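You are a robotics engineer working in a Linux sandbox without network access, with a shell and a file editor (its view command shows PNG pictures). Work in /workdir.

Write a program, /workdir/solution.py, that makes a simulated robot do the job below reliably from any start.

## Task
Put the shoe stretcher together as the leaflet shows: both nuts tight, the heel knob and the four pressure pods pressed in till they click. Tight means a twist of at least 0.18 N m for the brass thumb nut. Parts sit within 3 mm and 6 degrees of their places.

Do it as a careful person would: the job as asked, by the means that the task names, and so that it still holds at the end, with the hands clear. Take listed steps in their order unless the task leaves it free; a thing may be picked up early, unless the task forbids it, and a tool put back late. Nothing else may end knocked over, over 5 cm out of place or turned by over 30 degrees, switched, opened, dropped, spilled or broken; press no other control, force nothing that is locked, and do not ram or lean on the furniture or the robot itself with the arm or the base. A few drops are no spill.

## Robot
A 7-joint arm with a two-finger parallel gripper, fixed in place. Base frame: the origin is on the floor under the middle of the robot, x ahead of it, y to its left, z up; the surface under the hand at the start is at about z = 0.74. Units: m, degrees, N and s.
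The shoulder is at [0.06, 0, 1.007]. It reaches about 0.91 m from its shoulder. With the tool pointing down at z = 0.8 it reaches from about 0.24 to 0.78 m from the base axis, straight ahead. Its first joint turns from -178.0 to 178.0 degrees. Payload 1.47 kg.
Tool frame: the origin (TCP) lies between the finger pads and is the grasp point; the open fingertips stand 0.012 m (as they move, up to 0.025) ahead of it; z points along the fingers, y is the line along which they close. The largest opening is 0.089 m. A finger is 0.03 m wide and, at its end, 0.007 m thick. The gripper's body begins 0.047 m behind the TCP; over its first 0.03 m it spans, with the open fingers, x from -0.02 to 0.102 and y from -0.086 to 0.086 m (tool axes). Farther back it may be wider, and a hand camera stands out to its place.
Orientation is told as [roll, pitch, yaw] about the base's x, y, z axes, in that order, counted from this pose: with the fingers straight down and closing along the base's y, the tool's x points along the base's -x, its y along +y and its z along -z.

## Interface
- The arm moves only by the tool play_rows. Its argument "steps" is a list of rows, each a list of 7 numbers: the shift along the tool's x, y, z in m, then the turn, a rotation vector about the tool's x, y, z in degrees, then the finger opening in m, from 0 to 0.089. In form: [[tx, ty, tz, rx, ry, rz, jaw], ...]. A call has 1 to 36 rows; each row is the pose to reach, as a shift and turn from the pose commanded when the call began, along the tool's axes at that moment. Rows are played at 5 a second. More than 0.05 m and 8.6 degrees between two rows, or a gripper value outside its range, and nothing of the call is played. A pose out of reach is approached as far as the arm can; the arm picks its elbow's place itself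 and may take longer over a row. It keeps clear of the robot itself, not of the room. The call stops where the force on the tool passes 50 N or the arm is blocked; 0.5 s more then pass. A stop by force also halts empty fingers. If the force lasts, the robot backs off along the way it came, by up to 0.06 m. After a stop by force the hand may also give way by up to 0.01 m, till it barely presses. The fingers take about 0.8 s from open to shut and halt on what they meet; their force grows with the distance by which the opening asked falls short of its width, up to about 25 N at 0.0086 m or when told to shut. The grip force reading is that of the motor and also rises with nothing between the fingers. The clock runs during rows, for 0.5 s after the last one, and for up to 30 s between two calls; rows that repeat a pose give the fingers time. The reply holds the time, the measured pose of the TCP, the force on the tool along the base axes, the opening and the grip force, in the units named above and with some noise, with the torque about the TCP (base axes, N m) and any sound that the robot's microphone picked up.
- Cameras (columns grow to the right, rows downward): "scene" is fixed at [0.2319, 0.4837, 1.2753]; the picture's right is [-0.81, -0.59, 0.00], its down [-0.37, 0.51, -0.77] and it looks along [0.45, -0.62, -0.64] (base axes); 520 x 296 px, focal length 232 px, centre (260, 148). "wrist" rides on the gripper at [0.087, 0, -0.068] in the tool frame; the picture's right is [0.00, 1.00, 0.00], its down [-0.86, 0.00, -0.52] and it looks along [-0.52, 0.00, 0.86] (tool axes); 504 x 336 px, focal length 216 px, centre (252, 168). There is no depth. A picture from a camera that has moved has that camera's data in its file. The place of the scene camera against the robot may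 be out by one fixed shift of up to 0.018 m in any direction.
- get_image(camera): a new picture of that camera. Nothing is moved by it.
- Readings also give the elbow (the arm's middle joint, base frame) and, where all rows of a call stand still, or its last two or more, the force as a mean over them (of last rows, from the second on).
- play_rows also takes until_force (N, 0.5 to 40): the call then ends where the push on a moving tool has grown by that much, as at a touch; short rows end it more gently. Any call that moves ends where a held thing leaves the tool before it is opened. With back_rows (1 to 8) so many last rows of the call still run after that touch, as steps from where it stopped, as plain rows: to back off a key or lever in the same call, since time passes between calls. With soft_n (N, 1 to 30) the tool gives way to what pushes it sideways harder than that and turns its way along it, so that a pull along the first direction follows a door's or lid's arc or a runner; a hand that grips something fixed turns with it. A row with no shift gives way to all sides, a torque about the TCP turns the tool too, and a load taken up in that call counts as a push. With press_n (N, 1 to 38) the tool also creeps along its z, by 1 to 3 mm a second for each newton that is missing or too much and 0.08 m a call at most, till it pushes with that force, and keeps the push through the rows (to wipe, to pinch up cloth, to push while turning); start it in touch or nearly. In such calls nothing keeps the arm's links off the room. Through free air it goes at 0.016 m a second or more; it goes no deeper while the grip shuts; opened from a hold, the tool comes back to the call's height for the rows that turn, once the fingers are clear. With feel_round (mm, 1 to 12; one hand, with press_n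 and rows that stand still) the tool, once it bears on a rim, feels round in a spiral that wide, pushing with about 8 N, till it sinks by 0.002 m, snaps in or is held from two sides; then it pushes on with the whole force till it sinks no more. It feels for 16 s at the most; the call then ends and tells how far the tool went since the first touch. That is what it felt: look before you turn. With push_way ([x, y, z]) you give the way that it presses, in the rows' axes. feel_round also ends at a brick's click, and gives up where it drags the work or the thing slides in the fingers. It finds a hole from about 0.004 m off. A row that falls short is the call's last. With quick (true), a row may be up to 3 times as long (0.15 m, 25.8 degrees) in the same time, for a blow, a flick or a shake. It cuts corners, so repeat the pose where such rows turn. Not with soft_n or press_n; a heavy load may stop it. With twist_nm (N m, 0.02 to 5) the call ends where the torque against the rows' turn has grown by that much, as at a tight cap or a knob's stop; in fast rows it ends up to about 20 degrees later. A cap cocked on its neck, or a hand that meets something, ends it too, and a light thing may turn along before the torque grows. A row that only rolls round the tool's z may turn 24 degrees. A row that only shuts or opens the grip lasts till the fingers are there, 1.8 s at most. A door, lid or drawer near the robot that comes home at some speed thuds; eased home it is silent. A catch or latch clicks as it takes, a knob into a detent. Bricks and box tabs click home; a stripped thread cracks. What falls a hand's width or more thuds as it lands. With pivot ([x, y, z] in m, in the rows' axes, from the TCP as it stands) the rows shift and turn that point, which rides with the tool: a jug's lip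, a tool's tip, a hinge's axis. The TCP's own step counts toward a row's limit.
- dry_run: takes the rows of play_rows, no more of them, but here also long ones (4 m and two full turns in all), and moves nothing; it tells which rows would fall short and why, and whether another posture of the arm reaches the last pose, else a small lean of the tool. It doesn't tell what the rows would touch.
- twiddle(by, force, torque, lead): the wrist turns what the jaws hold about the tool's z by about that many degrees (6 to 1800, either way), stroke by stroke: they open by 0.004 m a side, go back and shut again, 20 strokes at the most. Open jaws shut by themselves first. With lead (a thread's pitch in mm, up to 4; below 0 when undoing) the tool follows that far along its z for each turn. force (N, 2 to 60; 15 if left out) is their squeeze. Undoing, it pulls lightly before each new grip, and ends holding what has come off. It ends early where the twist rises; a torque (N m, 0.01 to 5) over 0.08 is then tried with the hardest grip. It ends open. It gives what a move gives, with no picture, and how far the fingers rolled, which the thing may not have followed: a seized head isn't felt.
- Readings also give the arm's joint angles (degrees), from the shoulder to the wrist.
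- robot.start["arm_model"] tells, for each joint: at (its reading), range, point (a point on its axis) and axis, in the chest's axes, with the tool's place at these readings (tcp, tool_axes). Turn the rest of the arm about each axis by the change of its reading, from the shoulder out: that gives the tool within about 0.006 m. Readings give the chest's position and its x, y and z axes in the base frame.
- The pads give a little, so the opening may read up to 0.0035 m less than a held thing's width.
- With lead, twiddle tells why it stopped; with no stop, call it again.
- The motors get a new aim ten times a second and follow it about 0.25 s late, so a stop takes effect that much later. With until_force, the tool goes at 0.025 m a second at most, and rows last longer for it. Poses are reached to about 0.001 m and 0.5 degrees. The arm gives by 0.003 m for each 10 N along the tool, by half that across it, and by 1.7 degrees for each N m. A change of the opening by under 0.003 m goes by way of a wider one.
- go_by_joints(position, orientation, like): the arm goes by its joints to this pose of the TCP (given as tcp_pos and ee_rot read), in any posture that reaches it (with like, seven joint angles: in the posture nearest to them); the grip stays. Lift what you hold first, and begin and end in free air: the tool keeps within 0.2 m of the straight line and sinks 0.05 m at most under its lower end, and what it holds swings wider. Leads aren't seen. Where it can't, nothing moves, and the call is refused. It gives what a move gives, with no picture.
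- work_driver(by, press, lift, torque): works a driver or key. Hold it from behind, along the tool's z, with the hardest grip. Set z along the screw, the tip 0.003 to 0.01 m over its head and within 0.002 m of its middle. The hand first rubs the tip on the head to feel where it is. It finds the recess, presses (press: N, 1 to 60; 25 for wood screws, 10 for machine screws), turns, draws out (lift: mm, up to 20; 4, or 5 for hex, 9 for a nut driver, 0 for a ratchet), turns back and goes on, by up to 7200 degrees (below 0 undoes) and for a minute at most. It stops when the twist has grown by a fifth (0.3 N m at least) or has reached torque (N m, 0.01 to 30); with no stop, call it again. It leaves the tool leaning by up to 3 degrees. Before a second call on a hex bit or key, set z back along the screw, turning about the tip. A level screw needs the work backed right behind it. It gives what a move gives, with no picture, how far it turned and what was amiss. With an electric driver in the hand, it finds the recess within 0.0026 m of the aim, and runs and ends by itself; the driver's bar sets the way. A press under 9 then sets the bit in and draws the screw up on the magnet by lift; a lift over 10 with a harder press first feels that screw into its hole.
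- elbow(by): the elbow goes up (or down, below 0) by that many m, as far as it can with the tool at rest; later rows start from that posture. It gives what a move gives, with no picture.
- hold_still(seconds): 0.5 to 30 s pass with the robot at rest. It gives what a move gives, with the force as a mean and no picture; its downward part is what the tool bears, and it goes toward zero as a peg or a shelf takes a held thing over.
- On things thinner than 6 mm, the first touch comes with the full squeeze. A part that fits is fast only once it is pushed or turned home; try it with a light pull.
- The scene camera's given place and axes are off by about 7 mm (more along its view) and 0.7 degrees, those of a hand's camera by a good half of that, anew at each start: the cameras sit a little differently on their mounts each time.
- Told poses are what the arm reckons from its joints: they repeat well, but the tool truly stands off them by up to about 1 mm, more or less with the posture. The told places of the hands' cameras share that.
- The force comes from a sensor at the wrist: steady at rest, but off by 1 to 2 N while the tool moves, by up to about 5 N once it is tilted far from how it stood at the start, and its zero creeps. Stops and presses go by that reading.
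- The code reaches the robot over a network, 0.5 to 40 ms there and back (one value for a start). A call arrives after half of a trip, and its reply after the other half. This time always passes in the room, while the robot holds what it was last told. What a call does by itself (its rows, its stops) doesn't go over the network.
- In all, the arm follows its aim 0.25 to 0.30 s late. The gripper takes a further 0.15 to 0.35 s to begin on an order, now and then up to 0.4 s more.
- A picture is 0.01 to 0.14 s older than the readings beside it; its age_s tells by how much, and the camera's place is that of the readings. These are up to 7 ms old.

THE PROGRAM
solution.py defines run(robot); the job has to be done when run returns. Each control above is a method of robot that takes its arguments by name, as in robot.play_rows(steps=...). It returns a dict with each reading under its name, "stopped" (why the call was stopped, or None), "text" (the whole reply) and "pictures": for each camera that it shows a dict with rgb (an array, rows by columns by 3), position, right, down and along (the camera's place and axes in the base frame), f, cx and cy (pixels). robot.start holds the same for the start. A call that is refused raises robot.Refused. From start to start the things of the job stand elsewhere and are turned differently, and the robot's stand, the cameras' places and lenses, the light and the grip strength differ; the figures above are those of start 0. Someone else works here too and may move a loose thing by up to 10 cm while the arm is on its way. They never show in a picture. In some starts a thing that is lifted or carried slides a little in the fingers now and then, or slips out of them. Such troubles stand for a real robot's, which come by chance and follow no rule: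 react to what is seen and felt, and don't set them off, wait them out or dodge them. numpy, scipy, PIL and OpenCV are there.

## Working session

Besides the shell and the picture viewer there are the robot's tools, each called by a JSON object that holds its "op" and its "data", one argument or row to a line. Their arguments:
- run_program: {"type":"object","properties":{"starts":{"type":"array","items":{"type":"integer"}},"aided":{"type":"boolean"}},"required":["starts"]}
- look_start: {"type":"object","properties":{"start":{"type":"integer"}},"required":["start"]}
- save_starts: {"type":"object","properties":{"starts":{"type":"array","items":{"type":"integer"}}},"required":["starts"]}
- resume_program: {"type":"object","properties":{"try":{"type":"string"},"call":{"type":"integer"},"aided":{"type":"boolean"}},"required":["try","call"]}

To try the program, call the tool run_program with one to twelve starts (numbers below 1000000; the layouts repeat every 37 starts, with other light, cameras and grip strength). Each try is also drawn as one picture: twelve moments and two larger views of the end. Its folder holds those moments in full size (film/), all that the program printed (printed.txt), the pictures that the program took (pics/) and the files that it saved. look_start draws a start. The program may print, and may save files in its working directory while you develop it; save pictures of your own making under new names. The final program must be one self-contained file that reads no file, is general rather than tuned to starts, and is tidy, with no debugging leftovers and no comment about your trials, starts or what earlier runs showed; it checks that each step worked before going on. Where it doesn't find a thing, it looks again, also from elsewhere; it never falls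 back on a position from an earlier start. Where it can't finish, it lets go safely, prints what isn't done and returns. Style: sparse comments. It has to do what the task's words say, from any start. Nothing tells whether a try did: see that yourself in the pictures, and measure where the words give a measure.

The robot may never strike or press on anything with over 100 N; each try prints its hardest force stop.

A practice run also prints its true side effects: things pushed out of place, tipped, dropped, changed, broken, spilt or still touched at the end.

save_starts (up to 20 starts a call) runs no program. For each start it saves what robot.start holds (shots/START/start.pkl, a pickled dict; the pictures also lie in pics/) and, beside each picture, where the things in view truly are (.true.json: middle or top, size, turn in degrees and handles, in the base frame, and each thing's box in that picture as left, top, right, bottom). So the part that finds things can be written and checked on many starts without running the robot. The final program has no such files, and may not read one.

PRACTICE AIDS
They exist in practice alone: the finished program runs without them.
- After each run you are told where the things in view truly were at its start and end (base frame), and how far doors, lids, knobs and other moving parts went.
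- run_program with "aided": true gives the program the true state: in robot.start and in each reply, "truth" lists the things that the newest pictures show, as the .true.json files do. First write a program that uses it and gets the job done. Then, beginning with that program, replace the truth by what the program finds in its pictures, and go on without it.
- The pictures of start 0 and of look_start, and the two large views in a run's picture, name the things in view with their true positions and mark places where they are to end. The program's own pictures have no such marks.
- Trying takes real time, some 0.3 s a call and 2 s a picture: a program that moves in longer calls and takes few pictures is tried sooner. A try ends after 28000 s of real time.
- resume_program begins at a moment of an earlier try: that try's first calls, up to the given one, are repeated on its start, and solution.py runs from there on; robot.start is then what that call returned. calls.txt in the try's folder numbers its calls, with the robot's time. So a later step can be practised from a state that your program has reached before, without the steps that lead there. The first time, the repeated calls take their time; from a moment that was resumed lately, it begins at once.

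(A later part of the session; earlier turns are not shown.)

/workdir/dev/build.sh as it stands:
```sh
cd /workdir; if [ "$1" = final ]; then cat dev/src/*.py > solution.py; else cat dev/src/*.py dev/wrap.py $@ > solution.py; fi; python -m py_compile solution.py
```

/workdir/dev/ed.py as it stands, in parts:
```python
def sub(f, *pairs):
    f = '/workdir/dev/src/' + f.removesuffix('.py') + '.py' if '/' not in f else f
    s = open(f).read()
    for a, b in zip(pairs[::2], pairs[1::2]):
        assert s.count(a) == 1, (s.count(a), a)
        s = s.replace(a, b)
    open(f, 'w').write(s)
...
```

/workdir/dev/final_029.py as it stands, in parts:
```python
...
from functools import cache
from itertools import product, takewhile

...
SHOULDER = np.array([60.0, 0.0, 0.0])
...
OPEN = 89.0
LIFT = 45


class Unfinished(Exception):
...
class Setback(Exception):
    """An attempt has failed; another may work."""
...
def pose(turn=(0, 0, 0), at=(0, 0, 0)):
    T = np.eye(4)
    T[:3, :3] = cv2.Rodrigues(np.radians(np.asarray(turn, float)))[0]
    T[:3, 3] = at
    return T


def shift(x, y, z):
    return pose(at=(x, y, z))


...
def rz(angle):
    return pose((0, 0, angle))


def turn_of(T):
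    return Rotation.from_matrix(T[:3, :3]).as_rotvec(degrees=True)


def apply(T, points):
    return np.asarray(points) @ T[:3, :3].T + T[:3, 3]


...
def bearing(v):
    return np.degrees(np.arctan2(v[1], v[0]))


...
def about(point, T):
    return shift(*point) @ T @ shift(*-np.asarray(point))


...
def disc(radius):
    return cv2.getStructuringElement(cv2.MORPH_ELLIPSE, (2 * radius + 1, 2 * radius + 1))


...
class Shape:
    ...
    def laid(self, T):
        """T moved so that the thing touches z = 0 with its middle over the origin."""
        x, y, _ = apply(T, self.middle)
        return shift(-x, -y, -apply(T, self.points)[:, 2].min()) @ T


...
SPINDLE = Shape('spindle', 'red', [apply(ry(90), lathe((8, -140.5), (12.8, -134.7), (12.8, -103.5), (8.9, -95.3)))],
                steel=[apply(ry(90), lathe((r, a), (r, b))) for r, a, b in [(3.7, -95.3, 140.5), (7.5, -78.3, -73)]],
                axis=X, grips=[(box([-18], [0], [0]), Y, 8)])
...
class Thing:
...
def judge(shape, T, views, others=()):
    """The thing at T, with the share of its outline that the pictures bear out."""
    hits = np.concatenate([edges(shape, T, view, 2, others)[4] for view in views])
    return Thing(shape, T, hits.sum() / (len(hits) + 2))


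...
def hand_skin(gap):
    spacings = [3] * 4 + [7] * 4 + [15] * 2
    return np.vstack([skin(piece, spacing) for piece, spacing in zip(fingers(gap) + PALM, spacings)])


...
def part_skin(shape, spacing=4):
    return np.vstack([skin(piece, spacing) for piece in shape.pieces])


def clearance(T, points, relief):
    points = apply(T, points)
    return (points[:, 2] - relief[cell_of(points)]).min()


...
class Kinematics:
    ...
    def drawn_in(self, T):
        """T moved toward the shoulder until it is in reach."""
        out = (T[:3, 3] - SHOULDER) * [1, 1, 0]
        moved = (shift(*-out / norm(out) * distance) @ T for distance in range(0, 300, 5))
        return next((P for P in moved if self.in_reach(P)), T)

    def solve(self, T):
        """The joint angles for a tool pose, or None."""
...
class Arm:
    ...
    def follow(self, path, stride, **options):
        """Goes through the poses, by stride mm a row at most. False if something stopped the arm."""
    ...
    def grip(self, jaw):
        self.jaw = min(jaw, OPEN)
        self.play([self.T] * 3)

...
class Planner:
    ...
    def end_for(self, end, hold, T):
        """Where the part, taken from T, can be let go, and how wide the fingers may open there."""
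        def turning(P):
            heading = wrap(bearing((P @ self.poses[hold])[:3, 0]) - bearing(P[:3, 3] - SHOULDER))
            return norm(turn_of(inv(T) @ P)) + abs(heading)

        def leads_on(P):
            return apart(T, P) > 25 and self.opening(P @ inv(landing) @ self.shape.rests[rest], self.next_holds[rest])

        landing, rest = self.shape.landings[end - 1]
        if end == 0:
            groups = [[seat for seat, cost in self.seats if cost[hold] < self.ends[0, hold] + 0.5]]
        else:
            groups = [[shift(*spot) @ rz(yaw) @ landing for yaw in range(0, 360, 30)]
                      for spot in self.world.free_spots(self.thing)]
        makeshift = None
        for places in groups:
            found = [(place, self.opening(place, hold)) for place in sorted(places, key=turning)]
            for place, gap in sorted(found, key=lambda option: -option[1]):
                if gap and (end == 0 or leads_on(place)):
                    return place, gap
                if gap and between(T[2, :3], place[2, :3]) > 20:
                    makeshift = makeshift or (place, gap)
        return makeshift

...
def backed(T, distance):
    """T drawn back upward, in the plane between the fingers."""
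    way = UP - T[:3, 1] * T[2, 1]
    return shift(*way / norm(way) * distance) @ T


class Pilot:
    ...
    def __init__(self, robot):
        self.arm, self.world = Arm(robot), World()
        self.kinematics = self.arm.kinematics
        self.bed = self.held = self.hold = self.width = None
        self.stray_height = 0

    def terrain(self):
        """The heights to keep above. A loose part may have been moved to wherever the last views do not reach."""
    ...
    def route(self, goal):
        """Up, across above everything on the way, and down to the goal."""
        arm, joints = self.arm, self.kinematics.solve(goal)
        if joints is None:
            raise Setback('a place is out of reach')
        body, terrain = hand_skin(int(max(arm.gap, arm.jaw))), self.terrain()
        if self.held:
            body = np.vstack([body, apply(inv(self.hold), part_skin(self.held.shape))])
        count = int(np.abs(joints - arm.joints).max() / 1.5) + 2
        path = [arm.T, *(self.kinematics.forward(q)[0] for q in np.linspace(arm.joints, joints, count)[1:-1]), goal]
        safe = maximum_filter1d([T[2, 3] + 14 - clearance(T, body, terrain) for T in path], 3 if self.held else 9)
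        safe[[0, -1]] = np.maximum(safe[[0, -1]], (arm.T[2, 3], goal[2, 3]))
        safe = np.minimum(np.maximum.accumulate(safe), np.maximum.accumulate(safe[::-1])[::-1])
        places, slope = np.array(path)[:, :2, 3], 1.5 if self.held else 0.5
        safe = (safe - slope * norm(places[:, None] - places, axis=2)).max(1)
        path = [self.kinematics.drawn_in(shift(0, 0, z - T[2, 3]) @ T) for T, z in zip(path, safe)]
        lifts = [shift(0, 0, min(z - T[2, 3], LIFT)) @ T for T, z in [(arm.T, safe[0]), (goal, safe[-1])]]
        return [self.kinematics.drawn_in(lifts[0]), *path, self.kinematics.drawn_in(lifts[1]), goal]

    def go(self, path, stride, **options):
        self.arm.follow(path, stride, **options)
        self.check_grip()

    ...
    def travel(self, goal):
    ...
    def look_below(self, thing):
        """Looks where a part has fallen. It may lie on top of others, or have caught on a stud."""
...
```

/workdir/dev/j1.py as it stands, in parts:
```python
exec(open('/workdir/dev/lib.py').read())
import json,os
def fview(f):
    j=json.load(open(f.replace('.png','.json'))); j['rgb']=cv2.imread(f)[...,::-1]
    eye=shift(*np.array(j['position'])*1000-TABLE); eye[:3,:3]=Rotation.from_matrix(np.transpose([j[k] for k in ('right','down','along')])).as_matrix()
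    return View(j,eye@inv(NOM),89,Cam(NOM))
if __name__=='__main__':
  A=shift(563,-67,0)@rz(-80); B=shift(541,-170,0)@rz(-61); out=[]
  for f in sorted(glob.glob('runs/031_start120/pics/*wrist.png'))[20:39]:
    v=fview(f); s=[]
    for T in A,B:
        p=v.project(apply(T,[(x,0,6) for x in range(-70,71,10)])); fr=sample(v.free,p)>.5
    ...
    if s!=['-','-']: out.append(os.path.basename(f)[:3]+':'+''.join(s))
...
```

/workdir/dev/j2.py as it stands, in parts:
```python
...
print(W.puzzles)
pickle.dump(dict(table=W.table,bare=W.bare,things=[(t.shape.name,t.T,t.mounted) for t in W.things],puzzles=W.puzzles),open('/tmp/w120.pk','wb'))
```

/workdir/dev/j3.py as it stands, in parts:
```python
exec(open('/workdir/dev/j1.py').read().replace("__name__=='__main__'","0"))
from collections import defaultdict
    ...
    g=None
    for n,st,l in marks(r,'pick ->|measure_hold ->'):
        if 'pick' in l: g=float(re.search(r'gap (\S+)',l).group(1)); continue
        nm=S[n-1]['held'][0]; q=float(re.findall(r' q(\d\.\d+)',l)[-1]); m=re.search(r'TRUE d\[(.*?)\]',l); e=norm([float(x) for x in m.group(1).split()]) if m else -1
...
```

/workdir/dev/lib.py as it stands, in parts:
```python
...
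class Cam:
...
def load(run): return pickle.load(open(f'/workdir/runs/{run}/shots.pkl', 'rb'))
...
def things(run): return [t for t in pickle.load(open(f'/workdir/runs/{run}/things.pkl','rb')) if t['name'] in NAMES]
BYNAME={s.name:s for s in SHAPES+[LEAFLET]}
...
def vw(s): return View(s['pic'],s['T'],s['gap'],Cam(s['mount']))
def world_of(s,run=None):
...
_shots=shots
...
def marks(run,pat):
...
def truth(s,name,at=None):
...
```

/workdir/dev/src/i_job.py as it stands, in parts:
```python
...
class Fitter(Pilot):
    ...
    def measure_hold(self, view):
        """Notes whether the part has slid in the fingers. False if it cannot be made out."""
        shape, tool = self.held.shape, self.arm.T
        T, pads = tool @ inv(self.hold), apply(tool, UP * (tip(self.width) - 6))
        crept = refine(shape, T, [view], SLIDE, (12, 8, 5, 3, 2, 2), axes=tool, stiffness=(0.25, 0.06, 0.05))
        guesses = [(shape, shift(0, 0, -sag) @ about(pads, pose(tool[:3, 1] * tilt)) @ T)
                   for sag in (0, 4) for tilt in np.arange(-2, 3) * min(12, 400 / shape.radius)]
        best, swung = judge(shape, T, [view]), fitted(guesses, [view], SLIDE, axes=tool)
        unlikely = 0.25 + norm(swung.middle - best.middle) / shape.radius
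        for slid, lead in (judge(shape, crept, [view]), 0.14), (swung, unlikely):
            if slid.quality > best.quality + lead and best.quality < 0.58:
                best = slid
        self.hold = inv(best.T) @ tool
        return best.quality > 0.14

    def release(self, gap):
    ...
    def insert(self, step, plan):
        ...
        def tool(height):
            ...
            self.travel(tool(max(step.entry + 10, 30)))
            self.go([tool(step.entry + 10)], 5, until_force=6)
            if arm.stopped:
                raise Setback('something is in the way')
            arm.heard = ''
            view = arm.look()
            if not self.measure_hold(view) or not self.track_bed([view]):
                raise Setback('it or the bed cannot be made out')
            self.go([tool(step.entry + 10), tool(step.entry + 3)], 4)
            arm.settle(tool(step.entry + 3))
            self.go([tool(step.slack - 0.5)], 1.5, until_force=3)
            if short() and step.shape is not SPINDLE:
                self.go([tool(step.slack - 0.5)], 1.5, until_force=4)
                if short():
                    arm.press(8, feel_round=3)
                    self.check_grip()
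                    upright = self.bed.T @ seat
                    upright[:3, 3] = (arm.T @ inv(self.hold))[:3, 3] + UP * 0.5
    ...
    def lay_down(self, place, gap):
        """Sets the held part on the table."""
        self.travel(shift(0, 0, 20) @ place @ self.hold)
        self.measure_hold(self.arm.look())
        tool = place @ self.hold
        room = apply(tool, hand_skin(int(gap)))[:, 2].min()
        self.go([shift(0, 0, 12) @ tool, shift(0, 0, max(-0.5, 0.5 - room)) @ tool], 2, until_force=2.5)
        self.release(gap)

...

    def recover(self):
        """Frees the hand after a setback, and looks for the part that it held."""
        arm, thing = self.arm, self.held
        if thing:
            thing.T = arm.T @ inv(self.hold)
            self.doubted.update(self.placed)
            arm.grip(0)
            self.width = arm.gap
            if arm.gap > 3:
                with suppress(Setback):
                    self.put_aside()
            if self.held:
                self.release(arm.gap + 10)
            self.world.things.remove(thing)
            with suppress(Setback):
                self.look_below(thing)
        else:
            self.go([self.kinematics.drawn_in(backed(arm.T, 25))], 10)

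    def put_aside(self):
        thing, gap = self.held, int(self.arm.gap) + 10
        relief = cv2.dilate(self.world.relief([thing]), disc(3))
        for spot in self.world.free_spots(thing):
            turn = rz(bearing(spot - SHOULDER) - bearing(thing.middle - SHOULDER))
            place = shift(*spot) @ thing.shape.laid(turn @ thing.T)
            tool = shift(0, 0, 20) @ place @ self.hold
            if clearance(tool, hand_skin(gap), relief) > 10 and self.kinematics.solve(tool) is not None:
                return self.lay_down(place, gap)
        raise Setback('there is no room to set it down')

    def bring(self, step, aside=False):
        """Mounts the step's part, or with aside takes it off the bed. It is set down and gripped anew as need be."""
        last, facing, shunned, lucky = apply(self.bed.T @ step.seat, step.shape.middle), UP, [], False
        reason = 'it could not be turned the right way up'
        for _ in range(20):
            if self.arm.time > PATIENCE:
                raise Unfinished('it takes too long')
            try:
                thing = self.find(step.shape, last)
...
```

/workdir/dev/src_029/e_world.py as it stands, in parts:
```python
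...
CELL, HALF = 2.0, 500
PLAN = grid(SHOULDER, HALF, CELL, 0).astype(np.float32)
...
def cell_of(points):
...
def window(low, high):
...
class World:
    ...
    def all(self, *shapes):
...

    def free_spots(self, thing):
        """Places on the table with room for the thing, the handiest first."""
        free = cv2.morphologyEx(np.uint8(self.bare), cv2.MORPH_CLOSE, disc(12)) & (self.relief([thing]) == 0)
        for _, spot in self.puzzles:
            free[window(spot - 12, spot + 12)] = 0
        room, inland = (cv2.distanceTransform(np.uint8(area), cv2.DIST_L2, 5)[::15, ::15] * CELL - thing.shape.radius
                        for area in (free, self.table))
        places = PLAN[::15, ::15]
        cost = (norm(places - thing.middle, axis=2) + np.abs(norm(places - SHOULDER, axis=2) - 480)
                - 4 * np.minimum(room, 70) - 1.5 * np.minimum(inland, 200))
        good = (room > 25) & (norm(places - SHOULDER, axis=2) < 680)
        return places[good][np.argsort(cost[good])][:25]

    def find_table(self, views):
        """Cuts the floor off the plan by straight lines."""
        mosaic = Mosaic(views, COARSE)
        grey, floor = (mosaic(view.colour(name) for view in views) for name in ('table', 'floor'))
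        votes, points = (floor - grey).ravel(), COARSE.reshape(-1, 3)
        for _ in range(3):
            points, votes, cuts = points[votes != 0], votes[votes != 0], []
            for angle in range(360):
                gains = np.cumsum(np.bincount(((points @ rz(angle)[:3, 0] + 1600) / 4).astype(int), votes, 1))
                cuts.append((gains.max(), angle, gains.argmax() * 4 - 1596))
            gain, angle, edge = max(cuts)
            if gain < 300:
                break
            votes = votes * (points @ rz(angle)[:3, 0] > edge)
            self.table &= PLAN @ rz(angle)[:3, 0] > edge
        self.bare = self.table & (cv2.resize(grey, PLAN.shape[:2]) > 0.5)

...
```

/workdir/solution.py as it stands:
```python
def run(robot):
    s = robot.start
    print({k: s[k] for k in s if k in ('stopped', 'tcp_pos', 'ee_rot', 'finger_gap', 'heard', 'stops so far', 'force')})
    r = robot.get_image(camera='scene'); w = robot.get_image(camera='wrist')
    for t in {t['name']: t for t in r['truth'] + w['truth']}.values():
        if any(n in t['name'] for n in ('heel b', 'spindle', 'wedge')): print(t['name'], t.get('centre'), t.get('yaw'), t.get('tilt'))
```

```bash
cd /workdir && cp dev/final_029.py solution.py; . dev/env.sh; python - <<'E'
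from ed import *
sub('a_geo', "from itertools import product, takewhile", "from itertools import islice, product, takewhile", "LIFT = 45\n", "LIFT = 45\nHEADROOM = 14\n")
s=open('/workdir/dev/src/e_world.py').read()
a=s.index("    def free_spots"); b=s.index("    def find_table")
s=s[:a]+'''    def free_places(self, thing, laid):
        """For spots on the table, the handiest first, the turns of the laid thing that have room there."""
        def roomy_at(spot):
            places = [shift(*spot) @ rz(yaw) @ laid for yaw in range(0, 360, 30)]
            return [place for place in places if room[cell_of(apply(place, part_skin(thing.shape)))].min() > 25]

        free = cv2.morphologyEx(np.uint8(self.bare), cv2.MORPH_CLOSE, disc(12)) & (self.relief([thing]) == 0)
        for _, puzzle in self.puzzles:
            free[window(puzzle - 12, puzzle + 12)] = 0
        room, inland = (cv2.distanceTransform(np.uint8(area), cv2.DIST_L2, 5) * CELL for area in (free, self.table))
        spots = PLAN[::15, ::15]
        spots = spots[(room[::15, ::15] > 38) & (norm(spots - SHOULDER, axis=2) < 680)]
        spare, to_edge = (distances[cell_of(spots)] - thing.shape.radius for distances in (room, inland))
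        cost = (norm(spots - thing.middle, axis=1) + np.abs(norm(spots - SHOULDER, axis=1) - 480)
                - 4 * np.minimum(spare, 70) - 1.5 * np.minimum(to_edge, 200) + 300 * (spare < 25))
        return islice(filter(None, map(roomy_at, spots[np.argsort(cost)])), 25)

'''+s[b:]
open('/workdir/dev/src/e_world.py','w').write(s)
sub('g_plan', """            groups = [[shift(*spot) @ rz(yaw) @ landing for yaw in range(0, 360, 30)]
                      for spot in self.world.free_spots(self.thing)]
""", """            groups = self.world.free_places(self.thing, landing)
""")
sub('h_pilot', "        self.stray_height = 0\n\n    def terrain", "        self.stray_height, self.headroom = 0, HEADROOM\n\n    def terrain",
"""        safe = maximum_filter1d([T[2, 3] + 14 - clearance(T, body, terrain) for T in path], 3 if self.held else 9)
""", """        touching = [T[2, 3] - clearance(T, body, terrain) for T in path]
        safe = maximum_filter1d(touching, 3 if self.held else 9) + self.headroom
""")
sub('i_job', """        guesses = [(shape, shift(0, 0, -sag) @ about(pads, pose(tool[:3, 1] * tilt)) @ T)
                   for sag in (0, 4) for tilt in np.arange(-2, 3) * min(12, 400 / shape.radius)]
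""", """        same_width = abs(self.arm.gap - self.width) < 0.5
        guesses = [(shape, shift(0, 0, -sag) @ about(pads, pose(tool[:3, 1] * tilt)) @ T)
                   for sag in range(0, 5 if same_width else 21, 4)
                   for tilt in np.arange(-2, 3) * min(12, 400 / shape.radius)]
""", "unlikely = 0.25 + norm(swung.middle - best.middle) / shape.radius", "unlikely = 0.25 + same_width * norm(swung.middle - best.middle) / shape.radius",
"""            self.go([tool(step.entry + 10), tool(step.entry + 3)], 4)
""", """            self.go([tool(step.entry + 10), tool(step.entry + 3)], 4, until_force=8)
""",
"self.travel(shift(0, 0, 20) @ place @ self.hold)", "self.travel(shift(0, 0, self.headroom + 6) @ place @ self.hold)")
s=open('/workdir/dev/src/i_job.py').read()
a=s.index("    def recover"); b=s.index("    def bring")
s=s[:a]+'''    def recover(self):
        """Frees the hand after a setback, and looks for the part that it held."""
        arm, thing = self.arm, self.held
        if not thing:
            return self.go([self.kinematics.drawn_in(backed(arm.T, 25))], 10)
        thing.T = arm.T @ inv(self.hold)
        self.doubted.update(self.placed)
        arm.grip(0)
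        self.width, self.headroom = arm.gap, HEADROOM + 22  # it may hang lower than is known
        if arm.gap > 3:
            with suppress(Setback):
                self.put_aside()
        self.headroom = HEADROOM
        if self.held:
            thing.T = arm.T @ inv(self.hold)
            if arm.gap > 3:
                arm.follow([shift(0, 0, -thing.bottom) @ arm.T], 2, until_force=2.5)
            self.release(arm.gap + 10)
        self.world.things.remove(thing)
        with suppress(Setback):
            self.look_below(thing)

    def put_aside(self):
        def turning(place):
            swivel = rz(bearing(place[:3, 3] - SHOULDER) - bearing(thing.T[:3, 3] - SHOULDER))
            return norm(turn_of(inv(place) @ swivel @ thing.T))

        thing, gap = self.held, int(self.arm.gap) + 10
        relief = cv2.dilate(self.world.relief([thing]), disc(3))
        for places in self.world.free_places(thing, thing.shape.laid(thing.T)):
            for place in sorted(places, key=turning):
                low, high = (shift(0, 0, z) @ place @ self.hold for z in (20, LIFT))
                if clearance(low, hand_skin(gap), relief) > 10 and self.kinematics.solve(high) is not None:
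                    return self.lay_down(place, gap)
        raise Setback('there is no room to set it down')

'''+s[b:]
open('/workdir/dev/src/i_job.py','w').write(s)
E
cat > dev/j4.py <<'E'
exec(open('/workdir/dev/j1.py').read().replace("__name__=='__main__'","0"))
for r in sum((runs(p) for p in ['01[789]*','020*','022*','026*','028*','030*']),[]):
    try: S=_shots(r)
    except Exception: continue
    for n,st,l in marks(r,'pick ->|measure_hold ->'):
        if 'pick' in l: g=float(re.search(r'gap (\S+)',l).group(1)); continue
        s=S[n-1]
        if abs(s['gap']-g)>.45 and s['truth']:
            sh=BYNAME[s['held'][0]]; F=Fitter.__new__(Fitter); F.held=Thing(sh,None); F.width=g; F.hold=s['held'][1]; F.arm=Cam(s['mount']); F.arm.T=s['T']; F.arm.gap=s['gap']; v=vw(s)
            p0=apply(s['T']@inv(F.hold),sh.middle); t=truth(s,sh.name,p0); ok=F.measure_hold(v); p=apply(s['T']@inv(F.hold),sh.middle)
            if t: print(r,n,sh.name,round(s['gap']-g,1),'before',norm(t['p']-p0).round(1),'after',norm(t['p']-p).round(1),ok,round(judge(sh,s['T']@inv(F.hold),[v]).quality,2))
d=pickle.load(open('/tmp/w120.pk','rb')); W=world_of(d); W.table,W.bare,W.puzzles=d['table'],d['bare'],d['puzzles']
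sp=W.all(SPINDLE)[0]; sp.T=shift(390,-100,48)@rz(107); t=time.time()
print([(g[0][:2,3].round().tolist(),len(g)) for g in W.free_places(sp,SPINDLE.laid(sp.T))][:8],time.time()-t)
E
python dev/j4.py; for r in runs/019* runs/020* runs/022* runs/026* runs/028* runs/030*; do awk -v r=${r##*/} '/======== /{t=($0~/toe/)} t&&/measure_hold/{m=$0; sub(/.*TRUE/,"",m)} t&&/: touch/{z=$0; sub(/\].*/,"",z); sub(/.* /,"",z); zs=zs" "z} t&&/first touch/{w=$0; sub(/.*touch.: /,"",w)} t&&/feel_round/{f=$0; sub(/.*F/,"",f); getline nx; print r, zs, w, f, (nx~/release/?"OK":"retry"); zs=""} /release/{zs=""}' $r/log.txt; done | tr -s ' ' | cut -c1-110
```

```text
017_start14 74 left toe block -0.8 before 5.4 after 0.5 True 0.42
017_start14 75 left toe block -1.2 before 1.1 after 0.9 True 0.59
018_start47 100 left toe block -0.5 before 3.8 after 4.5 True 0.59
018_start49 28 wedge -0.7 before 19.2 after 19.2 False 0.01
018_start49 132 left toe block -3.2 before 7.8 after 3.1 True 0.29
022_start62 36 heel block -1.2 before 15.1 after 1.3 True 0.8
026_start91 52 right toe block -0.7 before 1.2 after 1.2 True 0.63
028_start95 44 left toe block -0.7 before 4.1 after 0.9 True 0.49
028_start95 45 left toe block -0.7 before 11.3 after 11.3 False 0.12
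028_start95 46 left toe block -0.7 before 7.0 after 0.8 True 0.39
[([590.0, 410.0], 12), ([560.0, 440.0], 10), ([500.0, 110.0], 2), ([560.0, 410.0], 10), ([590.0, 380.0], 6), ([560.0, 380.0], 6), ([500.0, 140.0], 2), ([530.0, 470.0], 10)] 0.42182159423828125
019_start55 104.6 [-0.002, -0.0004, -0.0001]} [ 0.5 -0.1 6.5] OK
019_start55 82.1 [-0.0013, -0.001, -0.0014]} [-0.3 -1.8 6.5] retry
019_start55 81.3 [-0.0025, -0.0031, -0.0149]} [ 0.4 -1.2 5.9] OK
019_start74 111.2 [-0.0003, 0.0006, -0.0002]} [-0.5 0.4 5.6] OK
019_start74 114.3 112.6 [-0.0033, 0.0, -0.0077]} [-0.3 0.5 3.6] OK
019_start78 81.7 81.7 [-0.0017, 0.0009, 0.0002]} [ 0.8 -0.1 6.2] OK
019_start78 93.9 82.2 [-0.0004, 0.0004, -0.0158]} [-1.4 -0.1 2.8] OK
020_start79 81.8 81.3 [-0.0004, -0.0001, -0.0003]} [-0.6 0.7 6.3] OK
020_start82 82.1 [-0.0011, -0.0024, -0.0162]} [-1.3 -1.3 6.2] OK
020_start85 82.5 82.5 [-0.0004, 0.0006, -0.0166]} [-0.4 -1.2 3.4] OK
022_start59 81.9 80.7 [-0.0023, -0.0015, -0.0006]} [ 0.9 -1. 5.5] OK
022_start63 81.8 81.8 [-0.0007, -0.0002, -0.0027]} [-1.6 -0.8 6.6] retry
022_start63 72.4 72.1 [-0.0009, -0.0008, -0.0059]} [-0.8 -0.7 5.6] OK
022_start90 82.4 82.4 [0.0012, 0.0004, -0.0161]} [-0.9 -0.1 5.3] OK
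026_start53 81.8 [-0.0023, -0.0014, -0.0008]} [ 0.1 -0.3 6.4] OK
026_start91 81.5 81.5 [-0.0005, 0.0008, 0.0]} [0.3 0.5 6. ] OK
028_start94 81.7 [-0.0007, -0.0009, -0.0155]} [ 0.3 -2.8 5.9] OK
028_start95 114.7 110.1 [0.0021, -0.0051, -0.0083]} [ 1.1 -1.9 6. ] retry
028_start98 82.3 82.3 [-0.0008, 0.0006, -0.016]} [0.2 1. 4.7] OK
028_start99 81.4 81.3 [-0.0019, 0.0005, -0.0145]} [0.8 1.9 6.5] OK
028_start99 82.4 81.4 [-0.0012, -0.0001, -0.0006]} [-0.2 1.1 6.6] OK
030_start33 [-0.0012, -0.0014, -0.0144]} [-0.8 1.2 5.9] OK
030_start35 80.9 [-0.0007, -0.0012, -0.0063]} [-0.4 0.3 5.7] retry
```

```bash
cd /workdir && cat > dev/x_rec.py <<'E'
del STEPS[4:]
_once = set()
_mh, _sits = Fitter.measure_hold, Fitter.sits
def _mh2(self, view):
    ok = _mh(self, view)
    if self.held.shape in (HEEL, LEFT_TOE) and self.held.shape not in _once:
        _once.add(self.held.shape); return False
    return ok
def _sits2(self, n):
    ok = _sits(self, n)
    if n == 0 and len(self.placed) > 1 and 0 not in _once:
        _once.add(0); return False
    return ok
Fitter.measure_hold, Fitter.sits = _mh2, _sits2
E
sh dev/build.sh dev/x_rec.py; awk 'length>120' dev/src/*.py; grep -n free_spots dev/src/*.py
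```

```text
(no output)
```

{"op": "run_program", "data": {
  "starts": [120,149,160],
  "aided": true
}}

```text
start 120: the program ran to its end; ended at 610 s after 380 calls; force stops 0; side effects: none; picture: runs/035_start120/film.png
truly, at the start (base frame, m): stretcher bed middle [0.371, -0.042, 0.776], turned 107.0 degrees; brass wedge middle [0.657, 0.097, 0.753], turned 8.0 degrees; screw spindle middle [0.564, -0.071, 0.76], turned -80.0 degrees; heel block middle [0.594, 0.206, 0.762], turned 80.0 degrees; hinge link middle [0.439, -0.415, 0.754], turned -77.0 degrees; left toe block middle [0.437, 0.248, 0.758], turned -87.0 degrees; right toe block middle [0.339, 0.259, 0.758], turned -66.0 degrees; brass thumb nut middle [0.585, -0.304, 0.745], turned 106.0 degrees; blue pressure pod middle [0.235, -0.257, 0.75], turned -173.0 degrees; orange pressure pod middle [0.369, -0.54, 0.75], turned 116.0 degrees; brass thumb nut middle [0.416, -0.342, 0.745], turned -44.0 degrees; blue pressure pod middle [0.514, -0.259, 0.75], turned -121.0 degrees; orange pressure pod middle [0.601, -0.248, 0.75], turned -104.0 degrees; heel knob middle [0.292, -0.246, 0.751], turned 66.0 degrees; pod rack middle [0.333, -0.4, 0.747], turned -90.0 degrees; link rest middle [0.439, -0.415, 0.745], turned -77.0 degrees
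truly, at the end (base frame, m): stretcher bed middle [0.371, -0.042, 0.776], turned 107.0 degrees; brass wedge middle [0.35, 0.03, 0.768], turned 107.0 degrees; screw spindle middle [0.389, -0.101, 0.773], turned 107.0 degrees; heel block middle [0.4, -0.139, 0.777], turned 106.0 degrees; hinge link middle [0.439, -0.415, 0.754], turned -77.0 degrees; left toe block middle [0.32, 0.028, 0.773], turned 107.0 degrees; right toe block middle [0.339, 0.259, 0.758], turned -66.0 degrees; brass thumb nut middle [0.585, -0.304, 0.745], turned 106.0 degrees; orange pressure pod middle [0.369, -0.54, 0.75], turned 116.0 degrees; brass thumb nut middle [0.416, -0.342, 0.745], turned -44.0 degrees; blue pressure pod middle [0.514, -0.259, 0.75], turned -121.0 degrees; orange pressure pod middle [0.601, -0.248, 0.75], turned -104.0 degrees; spindle rest middle [0.563, -0.067, 0.752], turned -80.0 degrees; leaflet middle [0.747, -0.196, 0.873], turned -92.0 degrees; link rest middle [0.439, -0.415, 0.745], turned -77.0 degrees; pod rack middle [0.333, -0.4, 0.747], turned -90.0 degrees
time 610.4 pics 132 elbow 1.1099 setbacks 1

start 149: the program ran to its end; ended at 531 s after 314 calls; force stops 0; side effects: none; picture: runs/035_start149/film.png
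truly, at the start (base frame, m): stretcher bed middle [0.269, 0.422, 0.776], turned 135.0 degrees; brass wedge middle [0.172, 0.749, 0.753], turned 121.0 degrees; screw spindle middle [0.361, 0.538, 0.76], turned -54.0 degrees; heel block middle [0.024, 0.49, 0.762], turned 29.0 degrees; hinge link middle [0.596, 0.38, 0.754], turned -66.0 degrees; left toe block middle [0.105, 0.628, 0.758], turned -61.0 degrees; right toe block middle [0.044, 0.572, 0.758], turned -41.0 degrees; brass thumb nut middle [0.575, 0.271, 0.745], turned 104.0 degrees; blue pressure pod middle [0.648, 0.09, 0.75], turned 108.0 degrees; orange pressure pod middle [0.533, 0.322, 0.75], turned -163.0 degrees; brass thumb nut middle [0.526, 0.229, 0.745], turned -101.0 degrees; heel knob middle [0.668, 0.431, 0.751], turned -49.0 degrees; pod rack middle [0.483, 0.13, 0.747], turned -45.0 degrees; link rest middle [0.596, 0.38, 0.745], turned -66.0 degrees; spindle rest middle [0.359, 0.54, 0.752], turned -54.0 degrees
truly, at the end (base frame, m): stretcher bed middle [0.269, 0.422, 0.776], turned 135.0 degrees; brass wedge middle [0.217, 0.475, 0.768], turned 135.0 degrees; screw spindle middle [0.313, 0.378, 0.773], turned 135.0 degrees; heel block middle [0.341, 0.349, 0.777], turned 134.0 degrees; hinge link middle [0.596, 0.38, 0.754], turned -66.0 degrees; left toe block middle [0.19, 0.46, 0.773], turned 135.0 degrees; right toe block middle [0.044, 0.572, 0.758], turned -41.0 degrees; brass thumb nut middle [0.575, 0.271, 0.745], turned 104.0 degrees; blue pressure pod middle [0.648, 0.09, 0.75], turned 108.0 degrees; orange pressure pod middle [0.533, 0.322, 0.75], turned -163.0 degrees; brass thumb nut middle [0.526, 0.229, 0.745], turned -101.0 degrees; blue pressure pod middle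 [0.271, 0.237, 0.75], turned 27.0 degrees; orange pressure pod middle [0.23, 0.308, 0.75], turned 106.0 degrees; heel knob middle [0.668, 0.431, 0.751], turned -49.0 degrees; spindle rest middle [0.359, 0.54, 0.752], turned -54.0 degrees; link rest middle [0.596, 0.38, 0.745], turned -66.0 degrees
time 531.2 pics 111 elbow 1.0729 setbacks 1

start 160: the program ran to its end; ended at 608 s after 398 calls; force stops 0; side effects: none; picture: runs/035_start160/film.png
truly, at the start (base frame, m): stretcher bed middle [0.42, 0.349, 0.776], turned -49.0 degrees; brass wedge middle [0.229, 0.31, 0.753], turned -41.0 degrees; screw spindle middle [0.568, 0.422, 0.76], turned -38.0 degrees; heel block middle [0.418, 0.621, 0.762], turned -57.0 degrees; hinge link middle [0.767, 0.177, 0.754], turned -32.0 degrees; left toe block middle [0.208, 0.518, 0.758], turned -57.0 degrees; right toe block middle [0.15, 0.452, 0.758], turned -54.0 degrees; brass thumb nut middle [0.424, 0.116, 0.745], turned 163.0 degrees; blue pressure pod middle [0.719, 0.305, 0.75], turned -7.0 degrees; orange pressure pod middle [0.628, 0.22, 0.75], turned 170.0 degrees; brass thumb nut middle [0.489, 0.107, 0.745], turned -67.0 degrees; blue pressure pod middle [0.7, 0.087, 0.75], turned 26.0 degrees; orange pressure pod middle [0.77, 0.279, 0.75], turned 108.0 degrees; heel knob middle [0.607, 0.115, 0.751], turned -136.0 degrees; pod rack middle [0.589, 0.024, 0.747], turned -45.0 degrees
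truly, at the end (base frame, m): stretcher bed middle [0.42, 0.349, 0.776], turned -49.0 degrees; brass wedge middle [0.469, 0.293, 0.768], turned -49.0 degrees; screw spindle middle [0.38, 0.395, 0.773], turned -49.0 degrees; heel block middle [0.354, 0.426, 0.777], turned -49.0 degrees; hinge link middle [0.767, 0.177, 0.754], turned -32.0 degrees; left toe block middle [0.496, 0.306, 0.773], turned -48.0 degrees; right toe block middle [0.15, 0.452, 0.758], turned -54.0 degrees; brass thumb nut middle [0.424, 0.116, 0.745], turned 163.0 degrees; blue pressure pod middle [0.719, 0.305, 0.75], turned -7.0 degrees; orange pressure pod middle [0.628, 0.22, 0.75], turned 170.0 degrees; brass thumb nut middle [0.489, 0.107, 0.745], turned -67.0 degrees; blue pressure pod middle [0.7, 0.087, 0.75], turned 26.0 degrees; orange pressure pod middle [0.77, 0.279, 0.75], turned 108.0 degrees; heel knob middle [0.607, 0.115, 0.751], turned -136.0 degrees; spindle rest middle [0.565, 0.424, 0.752], turned -37.0 degrees
time 608.0 pics 138 elbow 1.095 setbacks 2
```

```bash
cd /workdir && sh dev/build.sh final && awk 'length>120' solution.py | wc -l && wc -l solution.py && python -c "import ast;ast.parse(open('solution.py').read())" && diff dev/final_029.py solution.py
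```

```text
0
1769 solution.py
5c5
< from itertools import product, takewhile
---
> from itertools import islice, product, takewhile
18a19
> HEADROOM = 14
637,638c638,643
<     def free_spots(self, thing):
<         """Places on the table with room for the thing, the handiest first."""
---
>     def free_places(self, thing, laid):
>         """For spots on the table, the handiest first, the turns of the laid thing that have room there."""
>         def roomy_at(spot):
>             places = [shift(*spot) @ rz(yaw) @ laid for yaw in range(0, 360, 30)]
>             return [place for place in places if room[cell_of(apply(place, part_skin(thing.shape)))].min() > 25]
> 
640,648c645,653
<         for _, spot in self.puzzles:
<             free[window(spot - 12, spot + 12)] = 0
<         room, inland = (cv2.distanceTransform(np.uint8(area), cv2.DIST_L2, 5)[::15, ::15] * CELL - thing.shape.radius
<                         for area in (free, self.table))
<         places = PLAN[::15, ::15]
<         cost = (norm(places - thing.middle, axis=2) + np.abs(norm(places - SHOULDER, axis=2) - 480)
<                 - 4 * np.minimum(room, 70) - 1.5 * np.minimum(inland, 200))
<         good = (room > 25) & (norm(places - SHOULDER, axis=2) < 680)
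<         return places[good][np.argsort(cost[good])][:25]
---
>         for _, puzzle in self.puzzles:
>             free[window(puzzle - 12, puzzle + 12)] = 0
>         room, inland = (cv2.distanceTransform(np.uint8(area), cv2.DIST_L2, 5) * CELL for area in (free, self.table))
>         spots = PLAN[::15, ::15]
>         spots = spots[(room[::15, ::15] > 38) & (norm(spots - SHOULDER, axis=2) < 680)]
>         spare, to_edge = (distances[cell_of(spots)] - thing.shape.radius for distances in (room, inland))
>         cost = (norm(spots - thing.middle, axis=1) + np.abs(norm(spots - SHOULDER, axis=1) - 480)
>                 - 4 * np.minimum(spare, 70) - 1.5 * np.minimum(to_edge, 200) + 300 * (spare < 25))
>         return islice(filter(None, map(roomy_at, spots[np.argsort(cost)])), 25)
1146,1147c1151
<             groups = [[shift(*spot) @ rz(yaw) @ landing for yaw in range(0, 360, 30)]
<                       for spot in self.world.free_spots(self.thing)]
---
>             groups = self.world.free_places(self.thing, landing)
1201c1205
<         self.stray_height = 0
---
>         self.stray_height, self.headroom = 0, HEADROOM
1222c1226,1227
<         safe = maximum_filter1d([T[2, 3] + 14 - clearance(T, body, terrain) for T in path], 3 if self.held else 9)
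---
>         touching = [T[2, 3] - clearance(T, body, terrain) for T in path]
>         safe = maximum_filter1d(touching, 3 if self.held else 9) + self.headroom
1467a1473
>         same_width = abs(self.arm.gap - self.width) < 0.5
1469c1475,1476
<                    for sag in (0, 4) for tilt in np.arange(-2, 3) * min(12, 400 / shape.radius)]
---
>                    for sag in range(0, 5 if same_width else 21, 4)
>                    for tilt in np.arange(-2, 3) * min(12, 400 / shape.radius)]
1471c1478
<         unlikely = 0.25 + norm(swung.middle - best.middle) / shape.radius
---
>         unlikely = 0.25 + same_width * norm(swung.middle - best.middle) / shape.radius
1502c1509
<             self.go([tool(step.entry + 10), tool(step.entry + 3)], 4)
---
>             self.go([tool(step.entry + 10), tool(step.entry + 3)], 4, until_force=8)
1520c1527
<         self.travel(shift(0, 0, 20) @ place @ self.hold)
---
>         self.travel(shift(0, 0, self.headroom + 6) @ place @ self.hold)
1654c1661,1671
<         if thing:
---
>         if not thing:
>             return self.go([self.kinematics.drawn_in(backed(arm.T, 25))], 10)
>         thing.T = arm.T @ inv(self.hold)
>         self.doubted.update(self.placed)
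>         arm.grip(0)
>         self.width, self.headroom = arm.gap, HEADROOM + 22  # it may hang lower than is known
>         if arm.gap > 3:
>             with suppress(Setback):
>                 self.put_aside()
>         self.headroom = HEADROOM
>         if self.held:
1656,1658d1672
<             self.doubted.update(self.placed)
<             arm.grip(0)
<             self.width = arm.gap
1660,1668c1674,1678
<                 with suppress(Setback):
<                     self.put_aside()
<             if self.held:
<                 self.release(arm.gap + 10)
<             self.world.things.remove(thing)
<             with suppress(Setback):
<                 self.look_below(thing)
<         else:
<             self.go([self.kinematics.drawn_in(backed(arm.T, 25))], 10)
---
>                 arm.follow([shift(0, 0, -thing.bottom) @ arm.T], 2, until_force=2.5)
>             self.release(arm.gap + 10)
>         self.world.things.remove(thing)
>         with suppress(Setback):
>             self.look_below(thing)
1670a1681,1684
>         def turning(place):
>             swivel = rz(bearing(place[:3, 3] - SHOULDER) - bearing(thing.T[:3, 3] - SHOULDER))
>             return norm(turn_of(inv(place) @ swivel @ thing.T))
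> 
1673,1678c1687,1691
<         for spot in self.world.free_spots(thing):
<             turn = rz(bearing(spot - SHOULDER) - bearing(thing.middle - SHOULDER))
<             place = shift(*spot) @ thing.shape.laid(turn @ thing.T)
<             tool = shift(0, 0, 20) @ place @ self.hold
<             if clearance(tool, hand_skin(gap), relief) > 10 and self.kinematics.solve(tool) is not None:
<                 return self.lay_down(place, gap)
---
>         for places in self.world.free_places(thing, thing.shape.laid(thing.T)):
>             for place in sorted(places, key=turning):
>                 low, high = (shift(0, 0, z) @ place @ self.hold for z in (20, LIFT))
>                 if clearance(low, hand_skin(gap), relief) > 10 and self.kinematics.solve(high) is not None:
>                     return self.lay_down(place, gap)
```

```bash
cd /workdir && cp solution.py dev/final_036.py && rm -rf dev/src_036 && cp -r dev/src dev/src_036
```

```text
(no output)
```

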